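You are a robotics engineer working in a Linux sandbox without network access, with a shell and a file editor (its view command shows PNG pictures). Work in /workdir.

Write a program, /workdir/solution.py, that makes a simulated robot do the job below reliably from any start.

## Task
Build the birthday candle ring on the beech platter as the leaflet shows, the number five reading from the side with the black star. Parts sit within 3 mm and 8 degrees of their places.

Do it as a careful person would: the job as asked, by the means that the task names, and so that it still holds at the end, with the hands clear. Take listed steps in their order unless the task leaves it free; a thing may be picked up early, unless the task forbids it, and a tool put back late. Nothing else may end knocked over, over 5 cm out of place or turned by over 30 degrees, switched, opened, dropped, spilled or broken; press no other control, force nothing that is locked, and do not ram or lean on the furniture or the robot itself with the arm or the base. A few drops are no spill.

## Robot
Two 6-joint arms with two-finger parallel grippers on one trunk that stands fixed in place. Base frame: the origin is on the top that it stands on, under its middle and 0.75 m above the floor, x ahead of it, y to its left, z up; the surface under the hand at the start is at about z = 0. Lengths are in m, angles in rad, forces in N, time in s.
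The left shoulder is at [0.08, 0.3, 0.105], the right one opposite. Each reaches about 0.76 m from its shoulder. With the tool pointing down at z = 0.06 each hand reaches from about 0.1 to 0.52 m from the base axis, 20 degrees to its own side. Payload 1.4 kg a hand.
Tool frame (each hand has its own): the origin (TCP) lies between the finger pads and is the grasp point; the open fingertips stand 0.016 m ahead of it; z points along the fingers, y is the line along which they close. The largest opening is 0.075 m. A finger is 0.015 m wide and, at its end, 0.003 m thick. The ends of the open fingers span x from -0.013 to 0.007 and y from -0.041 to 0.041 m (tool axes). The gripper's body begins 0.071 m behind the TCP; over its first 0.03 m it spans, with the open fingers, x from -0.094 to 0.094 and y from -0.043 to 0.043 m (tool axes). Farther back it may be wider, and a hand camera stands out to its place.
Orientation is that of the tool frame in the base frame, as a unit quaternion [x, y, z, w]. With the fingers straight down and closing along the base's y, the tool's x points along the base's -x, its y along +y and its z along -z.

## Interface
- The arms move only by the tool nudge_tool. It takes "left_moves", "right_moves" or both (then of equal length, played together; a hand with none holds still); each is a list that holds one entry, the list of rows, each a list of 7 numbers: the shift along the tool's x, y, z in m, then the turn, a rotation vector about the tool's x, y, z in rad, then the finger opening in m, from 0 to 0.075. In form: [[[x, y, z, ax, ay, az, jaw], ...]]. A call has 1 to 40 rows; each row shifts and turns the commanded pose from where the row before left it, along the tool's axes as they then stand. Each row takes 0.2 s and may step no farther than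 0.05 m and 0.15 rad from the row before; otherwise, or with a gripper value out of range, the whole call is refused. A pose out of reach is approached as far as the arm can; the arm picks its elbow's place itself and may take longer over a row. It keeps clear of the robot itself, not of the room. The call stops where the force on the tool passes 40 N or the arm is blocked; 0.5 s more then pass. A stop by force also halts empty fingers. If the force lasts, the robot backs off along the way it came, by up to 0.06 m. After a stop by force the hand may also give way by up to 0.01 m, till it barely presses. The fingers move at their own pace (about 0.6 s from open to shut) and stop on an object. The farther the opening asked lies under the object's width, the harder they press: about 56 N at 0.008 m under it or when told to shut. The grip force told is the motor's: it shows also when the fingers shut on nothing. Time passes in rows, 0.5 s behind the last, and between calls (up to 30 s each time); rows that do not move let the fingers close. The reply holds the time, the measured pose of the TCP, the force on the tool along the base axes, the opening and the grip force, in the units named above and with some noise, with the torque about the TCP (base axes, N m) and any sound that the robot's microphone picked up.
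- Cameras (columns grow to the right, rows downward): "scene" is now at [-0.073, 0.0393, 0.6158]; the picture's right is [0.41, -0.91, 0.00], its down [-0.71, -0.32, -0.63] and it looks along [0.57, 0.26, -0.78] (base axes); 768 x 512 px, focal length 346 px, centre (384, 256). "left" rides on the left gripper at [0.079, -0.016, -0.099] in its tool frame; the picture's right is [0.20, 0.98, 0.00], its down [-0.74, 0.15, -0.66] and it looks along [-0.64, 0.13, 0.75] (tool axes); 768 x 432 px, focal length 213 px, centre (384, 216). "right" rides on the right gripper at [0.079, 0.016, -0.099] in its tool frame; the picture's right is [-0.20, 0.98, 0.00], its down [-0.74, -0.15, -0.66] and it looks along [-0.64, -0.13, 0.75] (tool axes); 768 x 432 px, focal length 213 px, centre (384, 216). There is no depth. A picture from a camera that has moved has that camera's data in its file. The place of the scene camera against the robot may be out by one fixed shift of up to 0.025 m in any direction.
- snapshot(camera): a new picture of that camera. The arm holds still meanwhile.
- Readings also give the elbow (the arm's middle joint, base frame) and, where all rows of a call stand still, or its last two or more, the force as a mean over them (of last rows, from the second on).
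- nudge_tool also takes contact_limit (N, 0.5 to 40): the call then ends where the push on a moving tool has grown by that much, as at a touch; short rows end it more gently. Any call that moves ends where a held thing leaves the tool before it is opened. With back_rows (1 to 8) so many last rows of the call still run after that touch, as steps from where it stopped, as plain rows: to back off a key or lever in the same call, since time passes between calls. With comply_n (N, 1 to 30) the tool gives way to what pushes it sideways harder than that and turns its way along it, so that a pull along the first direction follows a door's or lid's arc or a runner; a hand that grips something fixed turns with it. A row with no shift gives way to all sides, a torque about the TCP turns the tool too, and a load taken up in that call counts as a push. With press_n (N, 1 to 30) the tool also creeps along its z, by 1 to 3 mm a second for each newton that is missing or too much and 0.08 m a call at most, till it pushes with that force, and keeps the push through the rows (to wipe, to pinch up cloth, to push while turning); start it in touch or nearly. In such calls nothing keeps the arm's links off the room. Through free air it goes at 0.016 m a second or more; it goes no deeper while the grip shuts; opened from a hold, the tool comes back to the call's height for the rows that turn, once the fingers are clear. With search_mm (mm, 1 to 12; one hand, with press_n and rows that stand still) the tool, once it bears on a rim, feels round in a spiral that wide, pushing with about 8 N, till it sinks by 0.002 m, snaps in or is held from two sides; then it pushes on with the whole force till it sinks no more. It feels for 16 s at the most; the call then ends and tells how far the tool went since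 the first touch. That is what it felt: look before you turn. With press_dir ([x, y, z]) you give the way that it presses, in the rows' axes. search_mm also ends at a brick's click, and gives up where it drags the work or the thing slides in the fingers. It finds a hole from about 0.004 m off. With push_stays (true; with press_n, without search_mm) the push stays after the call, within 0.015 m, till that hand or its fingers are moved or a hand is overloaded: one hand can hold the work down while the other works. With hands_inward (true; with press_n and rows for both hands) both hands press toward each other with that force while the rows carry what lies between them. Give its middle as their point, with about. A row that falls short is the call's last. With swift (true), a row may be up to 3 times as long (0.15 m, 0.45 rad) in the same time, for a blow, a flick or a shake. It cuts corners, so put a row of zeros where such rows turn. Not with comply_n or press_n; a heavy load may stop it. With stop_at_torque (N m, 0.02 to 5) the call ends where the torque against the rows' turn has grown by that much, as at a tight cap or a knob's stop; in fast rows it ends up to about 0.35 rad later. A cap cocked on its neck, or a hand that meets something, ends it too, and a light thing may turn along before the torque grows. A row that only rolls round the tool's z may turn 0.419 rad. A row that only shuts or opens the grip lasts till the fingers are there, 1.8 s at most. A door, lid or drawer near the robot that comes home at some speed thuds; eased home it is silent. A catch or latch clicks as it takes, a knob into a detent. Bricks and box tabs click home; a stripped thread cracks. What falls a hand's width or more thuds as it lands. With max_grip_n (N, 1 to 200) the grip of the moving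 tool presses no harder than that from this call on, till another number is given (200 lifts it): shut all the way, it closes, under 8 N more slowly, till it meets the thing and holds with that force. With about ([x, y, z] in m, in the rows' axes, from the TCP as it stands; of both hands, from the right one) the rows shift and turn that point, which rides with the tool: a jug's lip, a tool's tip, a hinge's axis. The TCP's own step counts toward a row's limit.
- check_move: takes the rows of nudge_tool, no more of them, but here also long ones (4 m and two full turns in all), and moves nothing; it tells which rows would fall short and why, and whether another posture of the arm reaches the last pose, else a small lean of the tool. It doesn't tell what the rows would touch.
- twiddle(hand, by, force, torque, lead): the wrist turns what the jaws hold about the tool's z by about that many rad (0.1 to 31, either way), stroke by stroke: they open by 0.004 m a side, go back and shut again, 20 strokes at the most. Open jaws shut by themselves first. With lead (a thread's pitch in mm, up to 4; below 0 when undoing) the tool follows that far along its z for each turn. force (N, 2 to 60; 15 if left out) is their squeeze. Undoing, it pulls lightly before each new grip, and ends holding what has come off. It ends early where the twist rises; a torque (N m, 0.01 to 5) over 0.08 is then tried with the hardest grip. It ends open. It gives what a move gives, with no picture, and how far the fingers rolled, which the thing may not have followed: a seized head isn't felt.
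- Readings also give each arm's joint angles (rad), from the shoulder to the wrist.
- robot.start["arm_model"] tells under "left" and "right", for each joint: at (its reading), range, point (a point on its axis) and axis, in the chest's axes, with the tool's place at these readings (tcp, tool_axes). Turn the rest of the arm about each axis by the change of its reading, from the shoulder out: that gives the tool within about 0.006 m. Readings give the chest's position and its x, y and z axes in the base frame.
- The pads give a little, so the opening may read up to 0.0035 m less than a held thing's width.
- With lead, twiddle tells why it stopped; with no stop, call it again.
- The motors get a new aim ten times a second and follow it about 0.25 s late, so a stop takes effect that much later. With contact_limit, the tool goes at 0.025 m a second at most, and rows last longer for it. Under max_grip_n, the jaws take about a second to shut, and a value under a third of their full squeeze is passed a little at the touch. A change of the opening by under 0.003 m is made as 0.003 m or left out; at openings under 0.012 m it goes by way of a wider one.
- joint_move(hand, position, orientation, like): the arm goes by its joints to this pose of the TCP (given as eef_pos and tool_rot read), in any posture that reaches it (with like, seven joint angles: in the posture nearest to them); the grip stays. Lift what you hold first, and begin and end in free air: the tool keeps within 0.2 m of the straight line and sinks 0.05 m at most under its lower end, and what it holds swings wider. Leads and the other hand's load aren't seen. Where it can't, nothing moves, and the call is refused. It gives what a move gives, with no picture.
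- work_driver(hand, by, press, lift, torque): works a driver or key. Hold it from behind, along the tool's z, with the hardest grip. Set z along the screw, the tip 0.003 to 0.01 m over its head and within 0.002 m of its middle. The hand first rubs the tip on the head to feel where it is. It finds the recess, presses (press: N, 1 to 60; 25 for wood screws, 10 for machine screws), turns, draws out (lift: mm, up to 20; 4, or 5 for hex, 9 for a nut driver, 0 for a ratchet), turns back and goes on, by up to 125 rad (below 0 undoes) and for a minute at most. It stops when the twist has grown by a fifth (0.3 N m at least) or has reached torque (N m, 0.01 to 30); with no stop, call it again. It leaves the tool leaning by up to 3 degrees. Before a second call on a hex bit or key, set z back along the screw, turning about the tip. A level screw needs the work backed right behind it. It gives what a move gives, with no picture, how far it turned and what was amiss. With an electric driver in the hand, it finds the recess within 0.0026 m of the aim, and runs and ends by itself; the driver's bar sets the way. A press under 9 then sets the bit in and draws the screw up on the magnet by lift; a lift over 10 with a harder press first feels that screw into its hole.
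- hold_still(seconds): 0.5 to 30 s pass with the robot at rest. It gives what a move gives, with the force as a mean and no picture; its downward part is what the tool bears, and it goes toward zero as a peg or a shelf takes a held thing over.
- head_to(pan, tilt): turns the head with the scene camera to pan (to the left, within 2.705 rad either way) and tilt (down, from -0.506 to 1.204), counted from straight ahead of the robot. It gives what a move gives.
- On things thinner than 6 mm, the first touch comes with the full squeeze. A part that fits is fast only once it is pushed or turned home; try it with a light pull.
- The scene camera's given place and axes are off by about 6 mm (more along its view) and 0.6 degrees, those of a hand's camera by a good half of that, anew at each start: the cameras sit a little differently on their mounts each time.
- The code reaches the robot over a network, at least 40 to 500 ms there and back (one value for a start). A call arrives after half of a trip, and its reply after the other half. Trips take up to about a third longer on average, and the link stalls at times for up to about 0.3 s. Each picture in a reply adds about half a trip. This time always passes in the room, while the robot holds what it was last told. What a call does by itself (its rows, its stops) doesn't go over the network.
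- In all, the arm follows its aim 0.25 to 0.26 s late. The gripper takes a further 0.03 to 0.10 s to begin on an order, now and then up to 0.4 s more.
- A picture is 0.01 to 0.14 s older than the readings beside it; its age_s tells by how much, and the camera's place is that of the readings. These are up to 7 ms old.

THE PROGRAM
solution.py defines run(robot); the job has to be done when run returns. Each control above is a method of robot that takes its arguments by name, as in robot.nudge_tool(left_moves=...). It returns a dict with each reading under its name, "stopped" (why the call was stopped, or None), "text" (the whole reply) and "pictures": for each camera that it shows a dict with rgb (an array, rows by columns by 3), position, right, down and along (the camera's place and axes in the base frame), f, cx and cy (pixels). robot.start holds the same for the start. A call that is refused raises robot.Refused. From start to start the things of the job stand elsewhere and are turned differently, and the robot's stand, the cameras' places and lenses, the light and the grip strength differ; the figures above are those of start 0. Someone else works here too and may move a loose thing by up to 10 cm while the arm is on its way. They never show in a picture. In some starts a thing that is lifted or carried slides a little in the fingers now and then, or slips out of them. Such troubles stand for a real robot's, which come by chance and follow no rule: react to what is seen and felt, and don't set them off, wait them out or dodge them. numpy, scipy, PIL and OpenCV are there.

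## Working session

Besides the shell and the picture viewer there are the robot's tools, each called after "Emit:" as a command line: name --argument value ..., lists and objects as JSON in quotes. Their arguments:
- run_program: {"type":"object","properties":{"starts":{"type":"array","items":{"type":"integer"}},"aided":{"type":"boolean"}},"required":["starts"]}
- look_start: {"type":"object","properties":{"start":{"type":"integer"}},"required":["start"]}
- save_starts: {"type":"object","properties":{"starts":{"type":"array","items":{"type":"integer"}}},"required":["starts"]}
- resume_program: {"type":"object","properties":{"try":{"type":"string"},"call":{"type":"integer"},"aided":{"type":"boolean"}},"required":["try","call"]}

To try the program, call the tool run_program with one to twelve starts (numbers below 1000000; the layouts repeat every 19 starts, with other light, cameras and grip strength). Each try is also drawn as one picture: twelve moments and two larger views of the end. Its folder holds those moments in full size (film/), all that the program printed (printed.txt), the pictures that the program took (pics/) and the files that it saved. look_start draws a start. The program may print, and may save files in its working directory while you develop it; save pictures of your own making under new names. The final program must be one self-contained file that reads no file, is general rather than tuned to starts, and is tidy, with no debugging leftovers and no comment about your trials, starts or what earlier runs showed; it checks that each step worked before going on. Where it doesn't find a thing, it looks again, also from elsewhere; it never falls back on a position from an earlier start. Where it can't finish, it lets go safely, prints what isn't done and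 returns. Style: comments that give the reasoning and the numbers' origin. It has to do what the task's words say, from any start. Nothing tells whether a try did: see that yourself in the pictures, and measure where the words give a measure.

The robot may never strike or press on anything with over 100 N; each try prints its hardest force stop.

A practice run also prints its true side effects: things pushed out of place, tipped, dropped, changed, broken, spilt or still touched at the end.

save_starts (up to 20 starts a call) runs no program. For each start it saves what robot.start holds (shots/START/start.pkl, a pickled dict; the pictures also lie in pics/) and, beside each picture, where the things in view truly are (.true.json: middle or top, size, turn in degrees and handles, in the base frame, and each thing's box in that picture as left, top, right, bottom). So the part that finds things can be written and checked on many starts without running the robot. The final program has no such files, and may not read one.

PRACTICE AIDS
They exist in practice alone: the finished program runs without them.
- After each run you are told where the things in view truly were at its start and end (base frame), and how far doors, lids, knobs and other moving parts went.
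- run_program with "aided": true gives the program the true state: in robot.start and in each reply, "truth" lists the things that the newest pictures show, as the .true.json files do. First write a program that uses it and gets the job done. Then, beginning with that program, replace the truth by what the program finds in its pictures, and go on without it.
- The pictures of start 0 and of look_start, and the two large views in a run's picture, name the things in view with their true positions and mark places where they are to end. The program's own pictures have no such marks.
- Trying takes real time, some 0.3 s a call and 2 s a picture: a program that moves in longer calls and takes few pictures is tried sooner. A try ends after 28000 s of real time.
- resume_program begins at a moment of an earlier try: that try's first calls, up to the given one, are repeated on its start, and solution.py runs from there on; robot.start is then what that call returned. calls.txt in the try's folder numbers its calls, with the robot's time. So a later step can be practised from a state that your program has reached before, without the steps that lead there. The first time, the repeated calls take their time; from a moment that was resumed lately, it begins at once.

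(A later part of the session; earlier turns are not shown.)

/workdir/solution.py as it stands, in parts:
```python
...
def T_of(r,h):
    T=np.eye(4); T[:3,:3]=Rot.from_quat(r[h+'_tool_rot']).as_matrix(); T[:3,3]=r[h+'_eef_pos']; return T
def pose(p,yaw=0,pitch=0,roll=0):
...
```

```bash
cd /workdir; mkdir -p src; cat > src/10_kin.py <<'E'
import numpy as np
import cv2
from scipy import ndimage
from scipy.spatial.transform import Rotation

MM = 1e-3
DEG = np.pi / 180
UP = np.array([0.0, 0.0, 1.0])
HANDS = ("left", "right")


# ======================================================================================
# Poses: 4x4 matrices, alone or in stacks
# ======================================================================================

def pose(position=(0, 0, 0), rotation=np.eye(3)):
    position, rotation = np.asarray(position, float), np.asarray(rotation, float)
    T = np.zeros(np.broadcast_shapes(position.shape[:-1], rotation.shape[:-2]) + (4, 4))
    T[..., :3, :3], T[..., :3, 3], T[..., 3, 3] = rotation, position, 1
    return T


def turn(axis, angle):
    """Rotation matrices about coordinate axis 0, 1 or 2."""
    angle = np.asarray(angle, float)
    i, j = (axis + 1) % 3, (axis + 2) % 3
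    R = np.zeros(angle.shape + (3, 3))
    R[..., axis, axis] = 1
    R[..., i, i] = R[..., j, j] = np.cos(angle)
    R[..., j, i] = np.sin(angle)
    R[..., i, j] = -np.sin(angle)
    return R


def level(x=0.0, y=0.0, z=0.0, yaw=0.0):
    return pose((x, y, z), turn(2, yaw))


def inv(T):
    Rt = np.swapaxes(T[..., :3, :3], -1, -2)
    return pose(-(Rt @ T[..., :3, 3:])[..., 0], Rt)


def apply(T, points):
    return points @ np.swapaxes(T[..., :3, :3], -1, -2) + (T[:3, 3] if T.ndim == 2 else T[..., None, :3, 3])


def rotvec(R):
    return Rotation.from_matrix(R).as_rotvec()


def nudged(T, step):
    """T shifted by step[:3] and turned about its own origin by step[3:], in the outer frame's axes."""
    return pose(T[:3, 3] + step[:3], Rotation.from_rotvec(step[3:]).as_matrix() @ T[:3, :3])


def step_to(A, B):
    """The step for which nudged(A, step) is B."""
    return np.r_[B[:3, 3] - A[:3, 3], rotvec(B[:3, :3] @ A[:3, :3].T)]


def shifted(T, shift):
    return pose(T[..., :3, 3] + shift, T[..., :3, :3])


def yaw_of(T):
    return np.arctan2(T[..., 1, 0], T[..., 0, 0])


def wrap(angle):
    return (angle + np.pi) % (2 * np.pi) - np.pi


def unit(v):
    return v / np.maximum(np.linalg.norm(v, axis=-1, keepdims=True), 1e-12)


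def size(v):
    return np.linalg.norm(v, axis=-1)


# ======================================================================================
# The arm's kinematics. All figures are read off robot.start["arm_model"]. The six joints
# are counted so that both arms share one set of formulas: swing, shoulder, elbow, wrist
# pitch, wrist lean (0 = in the arm's plane) and roll.
# ======================================================================================

ARM_BASE = {"left": np.array([0.06, 0.3, 0.105]), "right": np.array([0.06, -0.3, 0.105])}
SHOULDER_OUT, UPPER_ARM, FOREARM, FOREARM_BEND, WRIST = 0.02, 0.264, 0.25224, -0.2402, 0.074
TOOL_FROM_WRIST = np.array([0.044, 0.0, 0.1663])
FINGERS_DOWN = np.diag([-1.0, 1.0, -1.0])
JOINT_MIN = np.array([-2.58, -1.535, 0.035, -1.535, -1.535, -2.059])
JOINT_MAX = np.array([2.58, 2.059, 3.054, 1.535, 1.535, 2.059])


def tool_axes(yaw, pitch=0.0, lean=0.0):
    """Fingers down with the camera looking along yaw; pitch tips the fingers that way, lean to the side."""
    return turn(2, yaw) @ turn(1, -np.asarray(pitch)) @ turn(0, lean) @ FINGERS_DOWN


def arm_frames(hand, q):
    """Frames of the six links, each with its origin on its joint's axis, then the tool's frame."""
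    q = np.moveaxis(np.asarray(q), -1, 0)
    swing = pose(ARM_BASE[hand], turn(2, q[0]))
    upper = swing @ pose((SHOULDER_OUT, 0, 0), turn(1, q[1]))
    fore = upper @ pose((0, 0, UPPER_ARM), turn(1, q[2] + FOREARM_BEND))
    pitch = fore @ pose((0, 0, FOREARM), turn(1, q[3] - FOREARM_BEND - np.pi))
    lean = pitch @ pose((0, 0, -WRIST), turn(0, q[4]))
    roll = lean @ pose((0, 0, 0), turn(2, q[5]))
    return swing, upper, fore, pitch, lean, roll, roll @ pose(FINGERS_DOWN @ TOOL_FROM_WRIST, FINGERS_DOWN)


def tool_pose(hand, q):
    return arm_frames(hand, q)[-1]


def jacobian(hand, q):
    """The tool's step (see nudged) for each joint's radian."""
    frames = arm_frames(hand, q)
    axes = np.array([F[:3, k] for F, k in zip(frames, (2, 1, 1, 1, 0, 2))])
    levers = frames[-1][:3, 3] - np.array([F[:3, 3] for F in frames[:6]])
    return np.r_[np.cross(axes, levers).T, axes.T]


def joints_for(hand, T):
    """Elbow-up joint angles for tool poses, and how far (rad) they stay inside the limits (< 0: out of reach)."""
    R = T[..., :3, :3] @ FINGERS_DOWN
    centre = T[..., :3, 3] - T[..., :3, :3] @ TOOL_FROM_WRIST - ARM_BASE[hand]
    swing = np.arctan2(centre[..., 1], centre[..., 0])
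    R = turn(2, -swing) @ R
    lean = -np.arcsin(np.clip(R[..., 1, 2], -1, 1))
    pitch = np.arctan2(R[..., 0, 2], R[..., 2, 2])
    roll = np.arctan2(R[..., 1, 0], R[..., 1, 1])
    out = np.hypot(centre[..., 0], centre[..., 1]) - SHOULDER_OUT + WRIST * np.sin(pitch)
    high = centre[..., 2] + WRIST * np.cos(pitch)
    cos_bend = (out ** 2 + high ** 2 - UPPER_ARM ** 2 - FOREARM ** 2) / (2 * UPPER_ARM * FOREARM)
    bend = np.arccos(np.clip(cos_bend, -1, 1))
    shoulder = np.arctan2(out, high) - np.arctan2(FOREARM * np.sin(bend), UPPER_ARM + FOREARM * np.cos(bend))
    elbow = bend - FOREARM_BEND
    q = np.stack([swing, shoulder, elbow, pitch + np.pi - shoulder - elbow, lean, roll], -1)
    room = np.minimum(q - JOINT_MIN, JOINT_MAX - q).min(-1)
    return q, np.minimum(room, bend - 0.25)  # a nearly straight elbow can't follow small moves


def read_pose(reply, hand):
    return pose(reply[hand + "_eef_pos"], Rotation.from_quat(reply[hand + "_tool_rot"]).as_matrix())


def rows_along(poses, jaws):
    """The rows of nudge_tool that lead from each pose to the next."""
    rows = []
    for A, B, jaw in zip(poses, poses[1:], np.broadcast_to(jaws, len(poses) - 1)):
        D = inv(A) @ B
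        rows.append([float(v) for v in (*D[:3, 3], *rotvec(D[:3, :3]), jaw)])
    return rows


def straight(A, B, max_shift=0.03, max_turn=0.12):
    """Poses on the straight way from A to B, both included."""
    step = step_to(A, B)
    count = int(max(1, np.ceil(size(step[:3]) / max_shift), np.ceil(size(step[3:]) / max_turn)))
    return [nudged(A, step * k / count) for k in range(count + 1)]
E
cat > dev/head1.py <<'E'
import pickle,time
def P(p,yaw=0,pitch=0,lean=0): return pose(p,tool_axes(yaw*DEG,pitch*DEG,lean*DEG))
class Bot:
    def __init__(s,robot):
        s.r=robot; s.last=robot.start; s.log=[]; s.C={h:read_pose(robot.start,h) for h in HANDS}; s.jaw={'left':.075,'right':.075}
        s.start=robot.start; s.moves=[]
    def go(s,h,B,jaw=None,snap=True,still=1,**k):
        if jaw is not None: s.jaw[h]=jaw
        qa,_=joints_for(h,s.C[h]); qb,room=joints_for(h,B)
        if room<.03: print('unreachable',h,B[:3,3],qb); return
        n=int(max(1,np.ceil(abs(qb-qa).max()/.06),len(straight(s.C[h],B))))
        Ts=[tool_pose(h,qa+(qb-qa)*i/n) for i in range(n+1)]+[B]*still
        rows=rows_along(Ts,s.jaw[h])
        while rows:
            r=s.r.nudge_tool(**{h+'_moves':[rows[:40]]},**k); rows=rows[40:]
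        s.C[h]=B; s.last=r
        T=read_pose(r,h); e=step_to(B,T); s.moves.append((h,qa,qb,T,r[h+'_joint angles'],r[h+'_contact_force']))
        print(len(s.log),h,B[:3,3].round(3),'err',np.round(e[:3]*1e3,1),np.round(e[3:]/DEG,1),r['stopped'],r[h+'_contact_force'],r[h+'_finger_gap'],np.round((joints_for(h,T)[0]-qb)*1e3,0),r.get('sound',''))
        if size(e[:3])>.008 or size(e[3:])>3*DEG: print('RESYNC',r['text']); s.C[h]=T
        if snap: s.snap(h)
        return r
    def snap(s,c):
        r=s.r.snapshot(camera=c); d=dict(s.last); d.update(r); d['cam']=c; d['pic']=d.pop('pictures')[c]; d['cmd']=dict(s.C); s.log.append(d); return d
    def save(s): pickle.dump(dict(start=s.start,log=s.log,moves=s.moves),open('log.pkl','wb'))
E
cat src/10_kin.py dev/head1.py > solution.py; cat >> solution.py <<'E'
def run(robot):
    b=Bot(robot); L='left'; R='right'
    pl=[t for t in robot.start['truth'] if 'platter' in t['name']][0]['centre']
    rng=np.random.default_rng(1)
    b.snap(L)
    for jaw in (.05,.025,.0,.075): b.go(L,b.C[L],jaw=jaw,still=4)
    n=0
    while n<36:
        p=np.array([rng.uniform(.17,.40),pl[1]+rng.uniform(-.28,.3),0])
        d=p-ARM_BASE[L]; az=np.arctan2(d[1],d[0])/DEG
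        p[2]=rng.uniform(.115,.16)
        B=P(p,az+rng.uniform(-80,80),rng.uniform(-15,30),rng.uniform(-15,15))
        q,room=joints_for(L,B)
        if room<.06 or np.hypot(*d[:2])<.17: continue
        W=arm_frames(L,q)[5][:3,3]
        if W[0]>.42: continue
        cam=apply(B,np.array([.079,0,-.1])); ax=B[:3,:3]@[-.64,0,.75]
        if ax[2]>-.35: continue
        g=cam-ax*cam[2]/ax[2]
        if not(.2<g[0]<.42 and abs(g[1]-pl[1])<.3): continue
        b.go(L,B); n+=1
    b.snap('scene')
    b.save()
E
python3 - <<'E'
exec(open('/workdir/src/10_kin.py').read())
import pickle
for s in (0,3):
  d=pickle.load(open(f'/workdir/shots/{s}/start.pkl','rb'))
  for h in HANDS:
    q,room=joints_for(h,read_pose(d,h)); print(q.round(4),room,d[h+'_joint angles'],step_to(tool_pose(h,q),read_pose(d,h)).round(6))
T=pose([.46,-.04,.09],tool_axes(-10*DEG,30*DEG)); print(joints_for('left',T),step_to(tool_pose('left',joints_for('left',T)[0]),T).round(6))
E
```

```text
[-0.0046  0.4285  1.3623  1.3428 -0.0039  0.0086] 0.19217652719344525 [0.005, 0.428, 0.0, 1.363, 1.342, 1.567, 0.01] [-0. -0. -0.  0.  0. -0.]
[ 0.003   0.4337  1.2704  1.4334  0.006  -0.009 ] 0.10155797177999837 [0.003, 0.435, 0.0, 1.271, 1.435, 1.566, 0.009] [ 0.  0. -0. -0. -0. -0.]
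[-0.0037  0.4342  1.2685  1.4369 -0.006   0.0077] 0.09807749484265771 [0.003, 0.435, 0.0, 1.267, 1.438, 1.566, 0.009] [0. 0. 0. 0. 0. 0.]
[ 0.0035  0.4341  1.2716  1.4358  0.006  -0.0115] 0.09924578785341787 [0.003, 0.433, 0.0, 1.272, 1.436, 1.566, 0.01] [ 0.  0. -0.  0. -0.  0.]
(array([-0.75130144,  0.76975092,  0.92978932,  0.99132554,  0.2761557 ,
        0.51307375]), np.float64(0.439589324843053)) [ 0. -0.  0. -0. -0. -0.]
```

Emit:
run_program --starts '[2,9]' --aided true

```text
start 2: the program ran to its end; ended at 203 s after 84 calls; force stops 0; side effects: none; picture: runs/005_start2/film.png
truly, at the start (base frame, m): beech platter middle [0.315, 0.366, 0.026], turned -89.0 degrees; red ring quarter middle [0.334, 0.131, 0.02], turned -89.0 degrees; yellow ring quarter middle [0.402, 0.603, 0.02], turned -89.0 degrees; green ring quarter middle [0.322, 0.601, 0.02], turned -89.0 degrees; blue ring quarter middle [0.414, 0.133, 0.02], turned -89.0 degrees; candle cup middle [0.16, 0.495, 0.024], turned 175.0 degrees; birthday candle middle [0.253, 0.224, 0.047], turned -89.0 degrees; candle cup middle [0.132, 0.606, 0.013], turned 126.0 degrees; birthday candle middle [0.254, 0.18, 0.047], turned -89.0 degrees; candle cup middle [0.2, 0.573, 0.024], turned -89.0 degrees; birthday candle middle [0.255, 0.136, 0.047], turned -89.0 degrees; candle cup middle [0.094, 0.667, 0.013], turned -98.0 degrees; birthday candle middle [0.256, 0.092, 0.047], turned -89.0 degrees; candle cup middle [0.087, 0.463, 0.013], turned -150.0 degrees; birthday candle middle [0.257, 0.048, 0.047], turned -89.0 degrees; heart figure middle [0.188, 0.193, 0.034], turned -89.0 degrees
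truly, at the end (base frame, m): beech platter middle [0.315, 0.366, 0.026], turned -89.0 degrees; red ring quarter middle [0.334, 0.131, 0.02], turned -89.0 degrees; yellow ring quarter middle [0.402, 0.603, 0.02], turned -89.0 degrees; green ring quarter middle [0.322, 0.601, 0.02], turned -89.0 degrees; blue ring quarter middle [0.414, 0.133, 0.02], turned -89.0 degrees; candle cup middle [0.16, 0.495, 0.024], turned 175.0 degrees; birthday candle middle [0.253, 0.224, 0.047], turned -89.0 degrees; candle cup middle [0.132, 0.606, 0.013], turned 126.0 degrees; birthday candle middle [0.254, 0.18, 0.047], turned -89.0 degrees; candle cup middle [0.2, 0.573, 0.024], turned -89.0 degrees; birthday candle middle [0.255, 0.136, 0.047], turned -89.0 degrees; candle cup middle [0.094, 0.667, 0.013], turned -98.0 degrees; birthday candle middle [0.256, 0.092, 0.047], turned -89.0 degrees; candle cup middle [0.087, 0.463, 0.013], turned -150.0 degrees; birthday candle middle [0.257, 0.048, 0.047], turned -89.0 degrees; heart figure middle [0.188, 0.193, 0.034], turned -89.0 degrees
9, -0.4, 1.7] 0.0748 [-2.  0.  0.  2. -0.  0.] 
21 left [0.22  0.374 0.119] err [-0.8  0.7  0.2] [-0.1  0.2 -0.3] None [1.9, 0.9, 2.9] 0.0748 [  6.  -1.  -0.   1.  -5. -12.] 
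22 left [0.226 0.257 0.158] err [ 0.  -0.2 -1.3] [ 0.  -0.2  0.2] None [-3.1, 1.2, -2.0] 0.0748 [-1. -2.  6. -7.  2.  5.] 
23 left [0.242 0.503 0.117] err [-0.9 -1.2 -0.4] [ 0.1 -0.   0.2] None [-1.5, -0.9, -0.5] 0.0748 [-2. -4.  6. -1.  1.  5.] 
24 left [0.238 0.311 0.123] err [1.1 1.3 1.3] [ 0.6 -0.1  0.2] None [1.5, 0.3, 1.2] 0.0748 [-4.  2. -6. -1. 11.  4.] 
25 left [0.241 0.288 0.124] err [ 0.5 -0.6  0. ] [ 0.1  0.3 -0.4] None [-1.9, 0.9, -2.0] 0.0748 [-3.  6. -4.  1. -0. -5.] 
26 left [0.195 0.512 0.13 ] err [-0.2 -1.1  0.5] [0.3 0.3 0.1] None [-0.5, -0.2, -0.9] 0.0748 [-7. -2.  1.  3.  7.  9.] 
27 left [0.299 0.48  0.129] err [-1.2 -0.   0.4] [ 0.3  0.4 -0.5] None [-0.9, -1.8, -1.1] 0.0748 [-2. -1. -2.  4.  7. -7.] 
28 left [0.255 0.161 0.136] err [0.5 0.1 0.5] [-0.1  0.1 -0.2] None [2.4, -1.7, 1.8] 0.0748 [ 4.  2. -4.  1. -3. -8.] 
29 left [0.254 0.386 0.15 ] err [-1.3 -1.8  0.8] [0.1 0.4 0.2] None [0.9, -0.9, 1.8] 0.0748 [-11.  -2.  -4.  12.   9.  12.] 
30 left [0.225 0.456 0.139] err [-1.  -0.3  0.9] [0.7 0.1 0.1] None [-1.4, -2.8, -1.7] 0.0748 [ -3. -10.   5.  -3.   8.   5.] 
31 left [0.279 0.42  0.131] err [-1.1 -0.6  1.2] [-0.   0.   0.2] None [-3.5, -1.0, -2.0] 0.0748 [ 0. -4. -0.  5. -1.  4.] 
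32 left [0.335 0.371 0.145] err [-0.2  0.   0.2] [ 0.2  0.3 -0.6] None [-2.2, -0.6, -1.1] 0.0748 [-3.  5. -7.  7.  5. -8.] 
33 left [0.289 0.192 0.126] err [-0.9 -0.6  0.5] [-0.2 -0.2  0.1] None [-1.4, 0.1, 0.4] 0.0748 [-1. -7.  5. -3. -3.  3.] 
34 left [0.295 0.303 0.149] err [0.5 0.2 0.4] [ 0.5 -0.1  0.1] None [2.8, -1.2, 1.5] 0.0748 [-4.  2. -2. -0.  9.  7.] 
35 left [0.195 0.18  0.146] err [-0.4 -0.   2. ] [ 0.2  0.5 -0.3] None [2.2, -1.0, 1.3] 0.0748 [  2.   8. -13.  12.  -4.  -6.] 
36 left [0.351 0.437 0.124] err [-1.7  0.1  2.3] [ 0.2 -0.1  0.3] None [-4.5, -1.9, -2.2] 0.0748 [ 2. -9.  2.  4.  2.  3.] 
37 left [0.282 0.346 0.122] err [-1.8  0.4  1.6] [0.2 0.3 0.4] None [2.7, 0.6, 1.1] 0.0748 [-2. -2. -6. 11.  7.  7.] 
38 left [0.303 0.465 0.133] err [ 0.2 -1.3  2.2] [ 0.1 -0.1 -0.1] None [0.0, -0.1, 0.8] 0.0748 [-5. -3. -5.  7.  1.  2.] 
39 left [0.27  0.19  0.117] err [ 0.1  0.3 -0.3] [0.4 0.  0.2] None [4.4, -2.2, 0.6] 0.0748 [-1.  2. -1.  2.  5.  5.] 
40 left [0.174 0.456 0.129] err [ 0.4 -2.2  1.8] [-0.1 -0.1  0.4] None [1.9, 1.9, 1.4] 0.0748 [-5. -4. -4.  8. -3. 12.]

start 9: the program ran to its end; ended at 221 s after 84 calls; force stops 0; side effects: none; picture: runs/005_start9/film.png
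truly, at the start (base frame, m): beech platter middle [0.306, 0.353, 0.026], turned -89.0 degrees; red ring quarter middle [0.3, 0.141, 0.02], turned -96.0 degrees; yellow ring quarter middle [0.395, 0.589, 0.02], turned -89.0 degrees; green ring quarter middle [0.315, 0.588, 0.02], turned -89.0 degrees; blue ring quarter middle [0.413, 0.153, 0.02], turned -86.0 degrees; candle cup middle [0.103, 0.707, 0.013], turned 68.0 degrees; birthday candle middle [0.242, 0.212, 0.047], turned -89.0 degrees; candle cup middle [0.112, 0.659, 0.013], turned -50.0 degrees; birthday candle middle [0.242, 0.168, 0.047], turned -89.0 degrees; candle cup middle [0.146, 0.483, 0.024], turned 23.0 degrees; birthday candle middle [0.243, 0.124, 0.047], turned -89.0 degrees; candle cup middle [0.088, 0.454, 0.013], turned -46.0 degrees; birthday candle middle [0.244, 0.08, 0.047], turned -89.0 degrees; candle cup middle [0.106, 0.604, 0.013], turned -104.0 degrees; birthday candle middle [0.244, 0.036, 0.047], turned -89.0 degrees; heart figure middle [0.176, 0.181, 0.034], turned -89.0 degrees
truly, at the end (base frame, m): beech platter middle [0.306, 0.353, 0.026], turned -89.0 degrees; red ring quarter middle [0.3, 0.141, 0.02], turned -96.0 degrees; yellow ring quarter middle [0.395, 0.589, 0.02], turned -89.0 degrees; green ring quarter middle [0.315, 0.588, 0.02], turned -89.0 degrees; blue ring quarter middle [0.413, 0.153, 0.02], turned -86.0 degrees; candle cup middle [0.103, 0.707, 0.013], turned 68.0 degrees; birthday candle middle [0.242, 0.212, 0.047], turned -89.0 degrees; candle cup middle [0.112, 0.659, 0.013], turned -50.0 degrees; birthday candle middle [0.242, 0.168, 0.047], turned -89.0 degrees; candle cup middle [0.146, 0.483, 0.024], turned 23.0 degrees; birthday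 candle middle [0.243, 0.124, 0.047], turned -89.0 degrees; candle cup middle [0.088, 0.454, 0.013], turned -46.0 degrees; birthday candle middle [0.244, 0.08, 0.047], turned -89.0 degrees; candle cup middle [0.106, 0.604, 0.013], turned -104.0 degrees; birthday candle middle [0.244, 0.036, 0.047], turned -89.0 degrees; heart figure middle [0.176, 0.181, 0.034], turned -89.0 degrees
-1.1 -0.4 -0. ] [ 0.2  0.3 -0.3] None [-2.1, -1.5, -2.4] 0.075 [-2. -2.  0.  3.  5. -6.] 
21 left [0.224 0.093 0.15 ] err [ 1.9  0.1 -0.3] [ 0.3 -0.2 -0. ] None [-1.7, 1.9, -1.8] 0.075 [ 0.  6. -6.  0.  7. -2.] 
22 left [0.22  0.421 0.139] err [ 0.5 -1.3  0.3] [-0.1 -0.1  0.1] None [3.7, -0.6, 2.1] 0.075 [-5. -0. -1.  2. -0.  7.] 
23 left [0.22  0.361 0.119] err [-0.3  0.2 -0.1] [ 0.   0.1 -0.3] None [0.0, 2.1, -0.3] 0.075 [ 1. -2.  1. -1. -1. -6.] 
24 left [0.226 0.244 0.158] err [ 1.7  0.2 -0.9] [ 0.2 -0.2  0.4] None [-3.1, 0.5, -3.0] 0.075 [ 3.  4.  1. -6.  4.  5.] 
25 left [0.242 0.49  0.117] err [ 0.7 -1.2  0.5] [-0.1 -0.3 -0.1] None [-0.8, 0.0, 0.3] 0.075 [-3. -4.  0.  0. -4.  1.] 
26 left [0.238 0.298 0.123] err [-1.   0.6  0.7] [0.3 0.4 0.5] None [2.0, 1.0, 2.3] 0.075 [-5.  2. -6.  7. 10. 11.] 
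27 left [0.241 0.275 0.124] err [-0.1 -0.9 -0.4] [-0.1 -0.1 -0.2] None [-1.4, 1.7, -1.5] 0.075 [-4. -2.  2. -2. -1.  0.] 
28 left [0.195 0.499 0.13 ] err [-1.1  0.3  1.4] [0.5 0.  0.3] None [-2.4, -3.4, -1.5] 0.075 [-0. -5.  0.  1.  7.  6.] 
29 left [0.179 0.519 0.126] err [-0.7  0.4  0.5] [ 0.   0.3 -0.2] None [3.2, 1.0, 1.9] 0.075 [ 1.  1. -2.  3.  2. -6.] 
30 left [0.299 0.467 0.129] err [-0.9  0.5  1. ] [ 0.4  0.1 -0.4] None [0.9, 1.0, 2.4] 0.075 [ 0. -3. -2.  2.  4. -8.] 
31 left [0.255 0.148 0.136] err [-0.7 -0.4 -0.3] [ 0.1  0.2 -0.3] None [2.0, -0.8, 0.8] 0.075 [-2.  3. -1.  2. -1. -4.] 
32 left [0.314 0.275 0.151] err [-1.8 -0.1  0.1] [0.1 0.  0.1] None [3.3, -2.1, 2.3] 0.075 [-4. -5.  4.  2.  3.  5.] 
33 left [0.254 0.373 0.15 ] err [-0.8 -0.8  1.1] [-0.   0.3 -0.5] None [1.3, 1.4, 2.1] 0.075 [-3.  1. -6.  8. -1. -7.] 
34 left [0.225 0.443 0.139] err [-0.3  1.   0.6] [0.6 0.  0.3] None [0.2, -1.8, -0.8] 0.075 [-0. -5.  1. -4.  7.  5.] 
35 left [0.279 0.407 0.131] err [-0.6 -0.9  1.2] [-0.1 -0.5  0.2] None [-1.5, 0.1, -0.7] 0.075 [ 0. -9.  3. -1. -4.  3.] 
36 left [0.335 0.358 0.145] err [-1.2  0.8  0.1] [ 0.3 -0.  -0.4] None [4.3, 1.6, 1.6] 0.075 [ 1. -4.  2. -0.  5. -8.] 
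37 left [0.289 0.179 0.126] err [-0.2 -0.6  1.4] [-0.1 -0.2  0.4] None [-0.5, -0.4, -0.3] 0.075 [-0. -4. -2.  2. -2.  7.] 
38 left [0.295 0.29  0.149] err [0.4 0.3 0.3] [ 0.5 -0.1  0.4] None [2.5, -1.6, 2.4] 0.075 [-4.  2. -3.  0.  9. 10.] 
39 left [0.195 0.167 0.146] err [-1.1 -0.   0.5] [ 0.3  0.1 -0.2] None [0.6, 0.0, 1.3] 0.075 [-6.  3. -4.  7.  2.  2.] 
40 left [0.351 0.424 0.124] err [-0.5  1.3  0.4] [ 0.3 -0.3  0.1] None [-4.9, -1.4, -2.3] 0.075 [ 3. -6.  6. -7.  3. -0.]
```

```bash
cd /workdir; ls -la --time-style=full-iso runs/005_start2/log.pkl runs/005_start9/log.pkl runs/005_start2/solution.py
cat > /tmp/a.py <<'E'
exec(open('/workdir/src/10_kin.py').read())
import pickle
D=pickle.load(open('runs/005_start2/log.pkl','rb'))
K=level(.315,.366,0,1*DEG)
def rect(pic,z,x0,x1,y0,y1,res,Tc=None):
    if Tc is None: Tc=inv(K)@pose(pic['position'],np.array([pic['right'],pic['down'],pic['along']]).T)
    X,Y=np.meshgrid(np.arange(x1,x0,-res),np.arange(y1,y0,-res),indexing='ij')
    c=apply(inv(Tc),np.stack([X,Y,X*0+z],-1).reshape(-1,3)).reshape(X.shape+(3,))
    zz=np.maximum(c[...,2],1e-3)
    return cv2.remap(pic['rgb'],(c[...,0]/zz*pic['f']+pic['cx']-.5).astype('f4'),(c[...,1]/zz*pic['f']+pic['cy']-.5).astype('f4'),cv2.INTER_LINEAR)
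ims=[]
for i in range(5,17):
    im=rect(D['log'][i]['pic'],.028,-.18,.16,-.36,.36,.00135)
    cv2.circle(im,(int(.36/.00135),int(.16/.00135)),int(.11/.00135),(0,255,255),1); cv2.putText(im,str(i),(5,20),0,.6,(255,0,0),2)
    ims.append(im)
cv2.imwrite('v/a.png',np.vstack([np.hstack(ims[i:i+3]) for i in range(0,12,3)])[...,::-1])
E
python3 /tmp/a.py
```

```text
-rw-r--r-- 1 agent agent 45346119 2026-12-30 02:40:35.958238946 +0000 runs/005_start2/log.pkl
-rw-r--r-- 1 agent agent     8658 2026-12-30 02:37:04.376212032 +0000 runs/005_start2/solution.py
-rw-r--r-- 1 agent agent 45346141 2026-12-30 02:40:52.530238202 +0000 runs/005_start9/log.pkl
```

View /workdir/v/a.png

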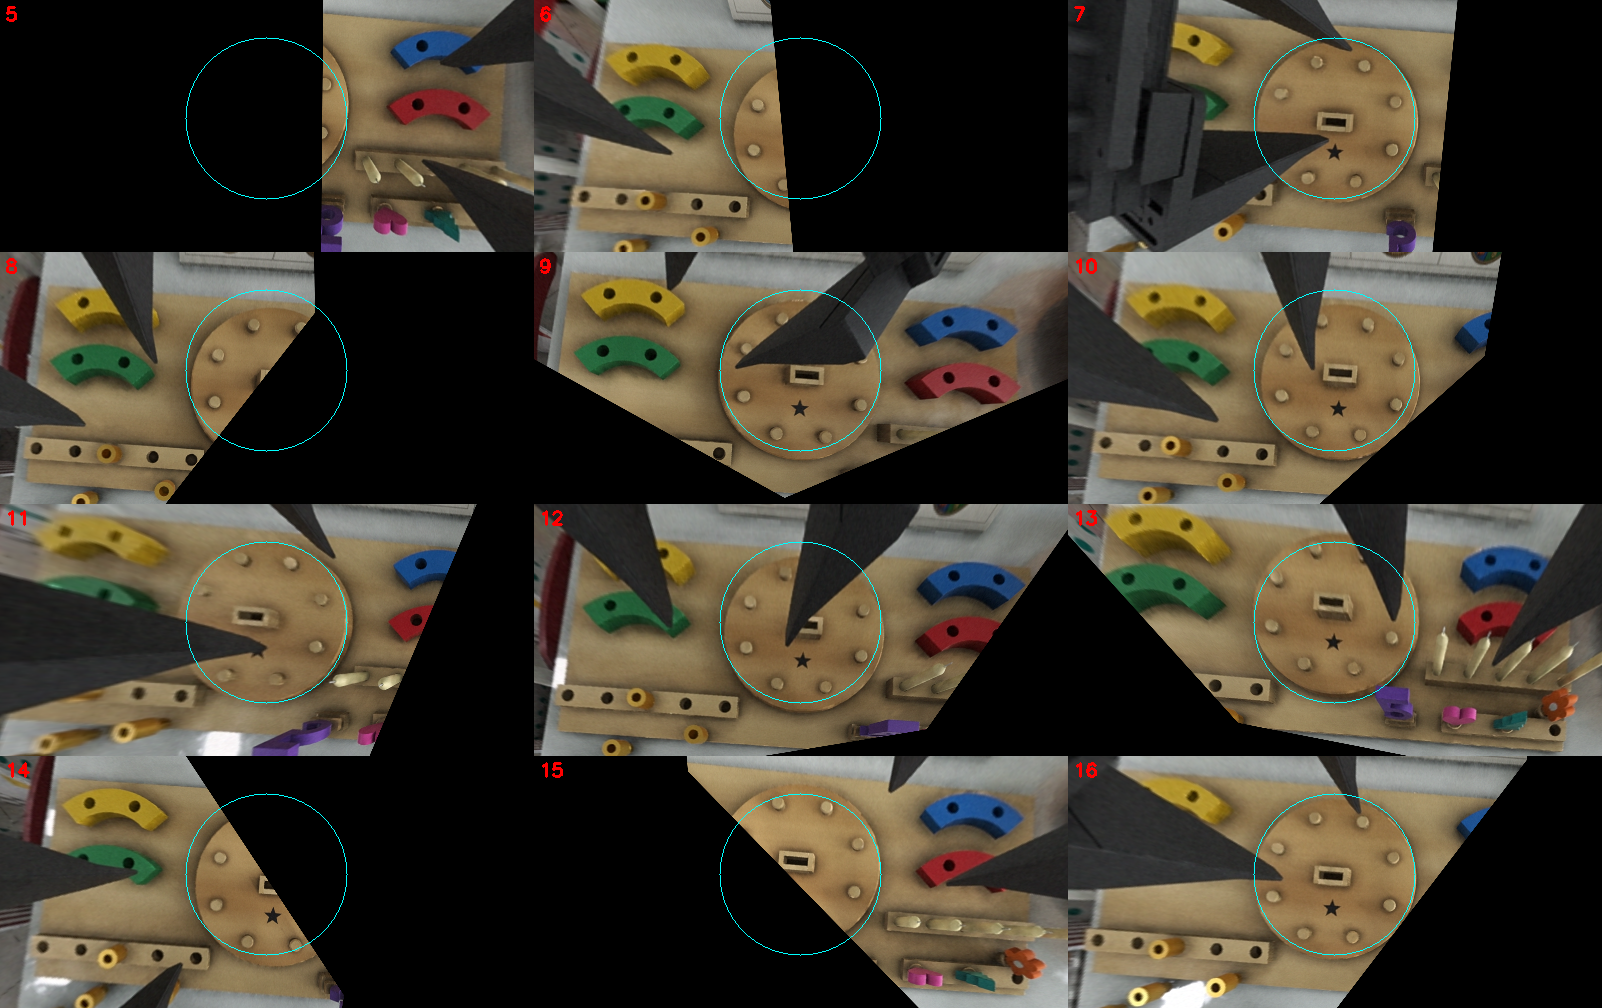

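```bash
cd /workdir; cat > src/20_shapes.py <<'E'


# ======================================================================================
# Shapes. Every solid is a union of prisms (flat outlines pulled along their z). One
# distance map per outline serves for hiding edges, for silhouettes and for clearances.
# ======================================================================================

def circle(radius, x=0.0, y=0.0, start=0.0, end=360.0):
    count = int(max(40, 1.2 * radius) * abs(end - start) / 360) + 1
    a = np.radians(np.linspace(start, end, count, endpoint=abs(end - start) < 360))
    return np.c_[x + radius * np.cos(a), y + radius * np.sin(a)]


def box(x0, x1, y0, y1):
    return np.array([[x0, y0], [x1, y0], [x1, y1], [x0, y1]], float)


class Prism:
    """Outline, holes and heights are given in mm. Edges are left out ("sharp": of top, sides
    and bottom) where the real thing is chamfered or where nothing can be seen of them."""

    MARGIN = 0.02

    def __init__(self, outline, z0, z1, paint="wood", holes=(), frame=np.eye(4), sharp="top sides bottom"):
        self.loops = [self._wound(np.array(outline) * MM, 1)] + [self._wound(np.array(h) * MM, -1) for h in holes]
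        self.low = np.r_[self.loops[0].min(0), z0 * MM]
        self.high = np.r_[self.loops[0].max(0), z1 * MM]
        self.paint, self.frame, self.to_local, self.sharp = paint, frame, inv(frame), sharp
        self.cell = 0.25 * MM if (self.high - self.low).max() < 0.25 else 0.5 * MM
        self.corner = self.low[:2] - self.MARGIN
        inside = np.zeros(np.ceil((self.high[:2] + self.MARGIN - self.corner) / self.cell).astype(int)[::-1], np.uint8)
        cv2.fillPoly(inside, [np.round((p - self.corner) / self.cell * 16).astype(np.int32) for p in self.loops], 1, shift=4)
        away, deep = (cv2.distanceTransform(m, cv2.DIST_L2, 5) for m in (1 - inside, inside))
        self.map = (away - deep + inside) * np.float32(self.cell)

    @staticmethod
    def _wound(loop, sense):
        following = np.roll(loop, -1, 0)
        area = (loop[:, 0] * following[:, 1] - loop[:, 1] * following[:, 0]).sum()
        return loop if area * sense > 0 else loop[::-1]

    def outline_distance(self, p):
        cells = (p[..., :2] - self.corner) / self.cell
        clipped = np.clip(cells, 0, np.array(self.map.shape[::-1]) - 1)
        index = (clipped + 0.5).astype(int)
        return self.map[index[..., 1], index[..., 0]] + np.abs(cells - clipped).max(-1) * self.cell

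    def distance(self, points):
        p = apply(self.to_local, points)
        a, b = self.outline_distance(p), np.maximum(self.low[2] - p[..., 2], p[..., 2] - self.high[2])
        return np.where((a > 0) & (b > 0), np.hypot(a, b), np.maximum(a, b))

    def blocks(self, eye, points, skin):
        """Which of the lines from the eye to the points run deeper than skin through the prism."""
        eye, ways = apply(self.to_local, eye), apply(self.to_local, points)
        ways -= eye
        ways[np.abs(ways) < 1e-9] = 1e-9
        t0, t1 = (self.low + skin - eye) / ways, (self.high - skin - eye) / ways
        enter, leave = np.maximum(np.minimum(t0, t1).max(1), 0), np.minimum(np.maximum(t0, t1).min(1), 1)
        hit = (enter < leave) & (self.high[2] - self.low[2] > 2 * skin)
        if hit.any():
            t = enter[hit, None] + (leave - enter)[hit, None] * np.linspace(0, 1, 14)
            hit[hit] = self.outline_distance(eye + t[..., None] * ways[hit, None]).min(1) < -skin
        return hit

    def edges(self, spacing):
        """Rows of: point, direction, the normals of the two faces that meet there, 1 if they meet at a corner."""
        rows = []

        def add(points, direction, first, second, corner):
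            columns = np.broadcast_arrays(points, direction, first, second)
            rows.append(np.c_[np.hstack(columns), np.full(len(points), corner)])

        z0, z1 = self.low[2], self.high[2]
        for loop in self.loops:
            sides = np.c_[np.roll(loop, -1, 0) - loop, np.zeros(len(loop))]
            lengths, along = size(sides), unit(sides)
            outward = np.cross(along, UP)
            ends = np.cumsum(lengths)
            run = np.arange(spacing / 2, ends[-1], spacing)
            k = np.searchsorted(ends, run)
            points = np.c_[loop[k], np.zeros(len(k))] + along[k] * (run - ends[k] + lengths[k])[:, None]
            if "top" in self.sharp:
                add(points + z1 * UP, along[k], UP, outward[k], 1)
            if "bottom" in self.sharp:
                add(points + z0 * UP, along[k], -UP, outward[k], 1)
            heights = np.arange(z0 + spacing / 2, z1, spacing)[:, None]
            for k, bend in enumerate(np.cross(np.roll(along, 1, 0), along)[:, 2]):
                if "sides" in self.sharp and bend > 0 and len(heights):
                    add(np.r_[loop[k], 0] + heights * UP, UP, outward[k - 1], outward[k], bend > 0.4)
        rows = np.vstack(rows) if rows else np.zeros((0, 13))
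        rows[:, :12] = (rows[:, :12].reshape(-1, 3) @ self.frame[:3, :3].T).reshape(-1, 12)
        rows[:, :3] += self.frame[:3, 3]
        return rows


class Shape:
    def __init__(self, prisms, spacing=1 * MM):
        self.prisms = prisms
        rows, paints = [], []
        for prism in prisms:
            edges = prism.edges(spacing)
            probe = edges[:, :3] + 0.3 * MM * (edges[:, 6:9] + edges[:, 9:12])
            for other in prisms:  # an edge inside a neighbour, or flush with it, doesn't show
                if other is not prism:
                    keep = other.distance(probe) > 0.38 * MM
                    edges, probe = edges[keep], probe[keep]
            rows.append(edges)
            paints += [prism.paint] * len(edges)
        rows = np.vstack(rows)
        self.points, self.directions, self.first, self.second = (rows[:, k:k + 3] for k in (0, 3, 6, 9))
        self.corner, self.paints = rows[:, 12] > 0, np.array(paints)
        corners = np.vstack([apply(p.frame, np.array([p.low, p.high])) for p in prisms])
        self.low, self.high = corners.min(0), corners.max(0)
        self.middle, self.radius = (self.low + self.high) / 2, size(self.high - self.low) / 2

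    def distance(self, points):
        return np.min([prism.distance(points) for prism in self.prisms], axis=0)

    def blocks(self, eye, points, skin=0.35 * MM):
        ways = unit(points - eye)
        near = np.flatnonzero(size(np.cross(self.middle - eye, ways)) < self.radius + abs(skin))
        hidden = np.zeros(len(points), bool)
        for prism in self.prisms:
            if len(near):
                hit = prism.blocks(eye, points[near], skin)
                hidden[near[hit]] = True
                near = near[~hit]
        return hidden
E
cat > dev/geo.py <<'E'
# parametric bundle adjustment of the kit's geometry
exec(open('/workdir/src/10_kin.py').read()); exec(open('/workdir/src/20_shapes.py').read())
import pickle,json,sys,os
np.set_printoptions(precision=2,suppress=True,linewidth=170)
G=dict(pz=27,pr=110,pc=1.5,pegR=83,pegr=7,pegz=33,pegc=1.5,sx=-42,sr=14,sq=.4,so_x=12,so_y=22,si_x=6,si_y=15,sz=41,
 bz=11,bx0=-160,bx1=140,by0=-340,by1=340,cx0=-125,cx1=-95,cy0=85,cy1=335,cz=23,ch=8,kx0=-80,kx1=-52,ky0=-333,ky1=-123,kz=23,fx0=-147,fx1=-117,fy0=-333,fy1=-153,fz=23,
 qo=100,qi=66,qh=8,qR=83,qt=18,qa=44.5,qx=73)
if os.path.exists('dev/G.json'): G.update(json.load(open('dev/G.json')))
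def star(G):
    a=np.arange(10)*36*DEG; r=np.where(np.arange(10)%2,G['sq'],1)*G['sr']; return np.c_[G['sx']+r*np.cos(a),r*np.sin(a)]
def circ(r,x=0,y=0,n=48,a0=0,a1=360):
    a=np.radians(np.linspace(a0,a1,n,endpoint=abs(a1-a0)<360)); return np.c_[x+r*np.cos(a),y+r*np.sin(a)]
def kit_spec(G):
    S=[(box(G['bx0'],G['bx1'],G['by0'],G['by1']),0,G['bz'],[],'top sides bottom'),
       (circ(G['pr'],n=128),G['bz'],G['pz']-G['pc'],[],'top'),(circ(G['pr']-G['pc'],n=128),G['bz'],G['pz'],[],'top'),
       (star(G),G['pz']-.2,G['pz']+.2,[],'top'),
       (box(-G['so_x'],G['so_x'],-G['so_y'],G['so_y']),G['pz'],G['sz'],[box(-G['si_x'],G['si_x'],-G['si_y'],G['si_y'])],'top sides'),
       (box(G['cx0'],G['cx1'],G['cy0'],G['cy1']),G['bz'],G['cz'],[circ(G['ch'],-110,102+54*k) for k in range(5)],'top sides'),
       (box(G['kx0'],G['kx1'],G['ky0'],G['ky1']),G['bz'],G['kz'],[],'top sides'),
       (box(G['fx0'],G['fx1'],G['fy0'],G['fy1']),G['bz'],G['fz'],[],'top sides')]
    for k in range(8):
        a=(22.5+45*k)*DEG; x,y=G['pegR']*np.cos(a),G['pegR']*np.sin(a)
        S+=[(circ(G['pegr'],x,y),G['pz'],G['pegz']-G['pegc'],[],'top'),(circ(G['pegr']-G['pegc'],x,y),G['pz'],G['pegz'],[],'top')]
    return S
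def q_spec(G):
    o=np.r_[circ(G['qo'],-G['qx'],0,33,-G['qa'],G['qa']),circ(G['qi'],-G['qx'],0,33,G['qa'],-G['qa'])]
    return [(o,0,G['qt'],[circ(G['qh'],G['qR']*np.cos(np.pi/8)-G['qx'],s*G['qR']*np.sin(np.pi/8)) for s in(1,-1)],'top sides bottom')]
def shape(S,sp): return Shape([Prism(o,a,b,holes=h,sharp=s) for o,a,b,h,s in S],sp)
def cam_of(pic): return pose(pic['position'],np.array([pic['right'],pic['down'],pic['along']]).T)
def ortho(T):
    u,_,v=np.linalg.svd(T[:3,:3]); return pose(T[:3,3],u@v)
def proj(pic,c): return c[...,:2]/np.maximum(c[...,2:],1e-3)*pic['f']+[pic['cx']-.5,pic['cy']-.5]
def visible(pic,Tc,bodies,which,occ=None):
    sh,T=bodies[which]; eye=apply(inv(T),Tc[:3,3]); v=unit(eye-sh.points)
    a,b=(v*sh.first).sum(1),(v*sh.second).sum(1)
    ok=((a>0)!=(b>0))|((a>0)&(b>0)&sh.corner); idx=np.flatnonzero(ok)
    W=apply(T,sh.points[idx]); c=apply(inv(Tc),W); u=proj(pic,c)
    H,Wd=pic['rgb'].shape[:2]
    ok=(c[:,2]>.02)&(u[:,0]>4)&(u[:,0]<Wd-5)&(u[:,1]>4)&(u[:,1]<H-5)
    idx,W,u=idx[ok],W[ok],u[ok]
    if occ is not None:
        ok=~occ[u[:,1].astype(int),u[:,0].astype(int)]; idx,W,u=idx[ok],W[ok],u[ok]
    _,f=np.unique((u//3).astype(int)@[1,1000],return_index=True); idx,W=idx[f],W[f]
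    for s2,T2 in bodies:
        ok=~s2.blocks(apply(inv(T2),Tc[:3,3]),apply(inv(T2),W)); idx,W=idx[ok],W[ok]
    return idx,W,sh.directions[idx]@T[:3,:3].T
def normals(pic,Tc,W,D):
    c=apply(inv(Tc),W); u=proj(pic,c); t=unit(proj(pic,apply(inv(Tc),W+1e-4*D))-u); return u,np.c_[t[:,1],-t[:,0]]
def measure(img,u,n,R,sig):
    ts=np.arange(-R-1,R+1.01,.5); t=np.c_[-n[:,1],n[:,0]]
    prof=0
    for k in(-1,0,1):
        p=(u+k*t)[:,None]+ts[None,:,None]*n[:,None]
        prof=prof+cv2.remap(img,p[...,0].astype('f4'),p[...,1].astype('f4'),cv2.INTER_LINEAR,borderMode=cv2.BORDER_REPLICATE)/3
    g=size(prof[:,2:]-prof[:,:-2]); ts=ts[1:-1]
    pk=(g[:,1:-1]>=g[:,:-2])&(g[:,1:-1]>g[:,2:])
    sc=pk*np.sqrt(g[:,1:-1])*np.exp(-.5*(ts[1:-1]/sig)**2); j=sc.argmax(1)+1; i=np.arange(len(u))
    a,b,c=g[i,j-1],g[i,j],g[i,j+1]; off=ts[j]+.25*(a-c)/np.minimum(a-2*b+c,-1e-6)
    return off,np.where(sc.max(1)>0,b,0)
def feat(rgb):
    f=np.log(cv2.GaussianBlur(rgb.astype('f4'),(0,0),.6)+25); m=f.mean(2,keepdims=True); return (m+1.8*(f-m)).astype('f4')
def jac_cam(pic,Tc,W,n):
    c=apply(inv(Tc),W); g=np.c_[n,-(n*c[:,:2]).sum(1)/c[:,2]]*pic['f']/c[:,2:]; g=g@Tc[:3,:3].T
    return g,-np.c_[g,np.cross(W-Tc[:3,3],g)]
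def fit_cam(pic,img,Tc,bodies,occ,sched=(10,8,6,4,3,2,1.5,1.5),use=None):
    for k,s in enumerate(sched):
        if k%3==0:
            V=[visible(pic,Tc,bodies,i,occ) for i in (use or range(len(bodies)))]; W=np.vstack([v[1] for v in V]); D=np.vstack([v[2] for v in V])
        u,n=normals(pic,Tc,W,D); off,g=measure(img,u,n,int(2*s),s); w0=np.clip((g-.04)/.15,0,1)
        _,J=jac_cam(pic,Tc,W,n); x=np.zeros(6)
        for it in range(5):
            w=w0/(1+((off-J@x)/(s*.35))**2)**2 if it else w0
            x=np.linalg.solve((J.T*w)@J+np.diag([1e4]*3+[400]*3),J.T@(w*off))
        Tc=nudged(Tc,x)
    r=off-J@x
    return Tc,(w0*np.exp(-.5*(r/.6)**2)).sum()/len(r),len(r)
def gripper_mask(log):
    st=np.array([l['pic']['rgb'].astype('f4') for l in log]); m=(np.percentile(st.max(3),85,axis=0)<125)&(np.median(st.max(3)-st.min(3),0)<14)
    lab,n=ndimage.label(ndimage.binary_opening(m,iterations=2)); m=lab==lab[400,384]
    return ndimage.binary_dilation(ndimage.binary_fill_holes(m),iterations=6)
def draw(pic,Tc,bodies,occ=None,k=2):
    im=cv2.resize(pic['rgb'],None,fx=k,fy=k,interpolation=cv2.INTER_CUBIC)
    for i in range(len(bodies)):
        _,W,D=visible(pic,Tc,bodies,i,occ)
        for x,y in (proj(pic,apply(inv(Tc),W))+.5)*k-.5: cv2.circle(im,(int(x*16),int(y*16)),10,(0,255,255),-1,cv2.LINE_AA,4)
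    return im
def truth_bodies(D,Q):
    th={}
    for l in [D['start']]+D['log']:
        for t in l['truth']: th[t['name']]=t
    p=th['beech platter']; K=level(*p['centre'][:2],0,(p['yaw']+90)*DEG)
    return K,[(Q,inv(K)@level(*t['centre'][:2],.011,(t['yaw']+90)*DEG)) for n,t in th.items() if 'quarter' in n]
E
cat > /tmp/a.py <<'E'
exec(open('/workdir/dev/geo.py').read())
import time
KS=shape(kit_spec(G),.002); Q=shape(q_spec(G),.001)
rng=np.random.default_rng(0)
for run in ('005_start2','005_start9'):
    D=pickle.load(open(f'runs/{run}/log.pkl','rb')); K,qs=truth_bodies(D,Q); bodies=[(KS,np.eye(4))]+qs
    occ=gripper_mask(D['log'][5:-1]); res={}
    for i,l in enumerate(D['log'][:-1]):
        if i in(1,2,3): continue
        pic=l['pic']; img=feat(pic['rgb']); T0=ortho(inv(K)@cam_of(pic)); best=(None,0,0)
        for k in range(14):
            if res and k<4:
                good=sorted(res.values(),key=lambda r:-r[1])[:8]; g=good[rng.integers(len(good))]; T=T0@inv(g[3])@g[0]
            else: T=nudged(T0,rng.normal(size=6)*np.r_[[.004]*3,[.035]*3])
            r=fit_cam(pic,img,T,bodies,occ)
            if r[1]>best[1]: best=r
            if k>=3 and best[1]>.42: break
        res[i]=(*best,T0); e=step_to(T0,best[0]); print(run,i,k,round(best[1],2),best[2],e[:3]*1e3,e[3:]/DEG,flush=True)
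    pickle.dump(res,open(f'runs/{run}/cams.pkl','wb'))
    cv2.imwrite(f'v/{run}.png',np.vstack([draw(D['log'][i]['pic'],res[i][0],bodies,occ)[::-1,::-1] for i in(13,16)])[...,::-1])
E
time python3 /tmp/a.py | awk 'NR%4==0'
```

```text
005_start2 6 3 0.59 884 [4.95 4.16 0.25] [ 0.71 -3.1   3.75]
005_start2 10 3 0.53 1289 [ 4.35 -1.28  0.62] [-0.43 -1.93  4.46]
005_start2 14 3 0.56 1072 [ 4.56 10.1   3.95] [ 0.48 -1.97  4.16]
005_start2 18 3 0.55 925 [3.51 0.27 1.95] [-0.76 -2.45  3.58]
005_start2 22 3 0.51 1720 [-12.67  -6.77  -4.42] [-1.52 -2.27  4.55]
005_start2 26 3 0.52 1586 [-4.53 -3.66 -3.07] [ 0.23 -2.54  4.32]
005_start2 30 3 0.57 983 [ 3.63  2.3  -1.01] [ 0.54 -1.66  4.26]
005_start2 34 13 0.4 1168 [-13.84  -0.44  -2.22] [-1.37 -1.56  4.16]
005_start2 38 3 0.62 830 [ 5.53  1.25 -0.33] [ 0.91 -3.39  4.03]
005_start9 4 3 0.52 1436 [3.29 3.46 4.99] [-0.72  3.26 -0.85]
005_start9 8 13 0.41 1147 [8.56 8.6  3.74] [ 2.6   2.59 -0.36]
005_start9 12 8 0.48 1830 [8.51 0.3  1.76] [-2.03  4.04 -0.59]
005_start9 16 3 0.5 1053 [  7.37 -10.06  -0.26] [-2.82  2.6  -0.98]
005_start9 20 3 0.53 1008 [  3.87 -10.16   1.77] [-2.86  2.21 -0.83]
005_start9 24 3 0.51 1672 [6.63 6.04 5.13] [ 1.32  3.35 -0.5 ]
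005_start9 28 3 0.55 1653 [ 7.65 -3.14  1.69] [-3.35  2.53 -0.65]
005_start9 32 13 0.42 1076 [6.4  6.18 1.58] [ 0.52  4.15 -1.01]
005_start9 36 4 0.46 1028 [ 7.54 -4.76  0.9 ] [-1.66  3.48 -0.97]
005_start9 40 4 0.48 1021 [ 5.71 -5.76  4.25] [-2.02  3.1  -0.56]
real	0m47.448s
user	0m47.443s
sys	0m1.294s
```

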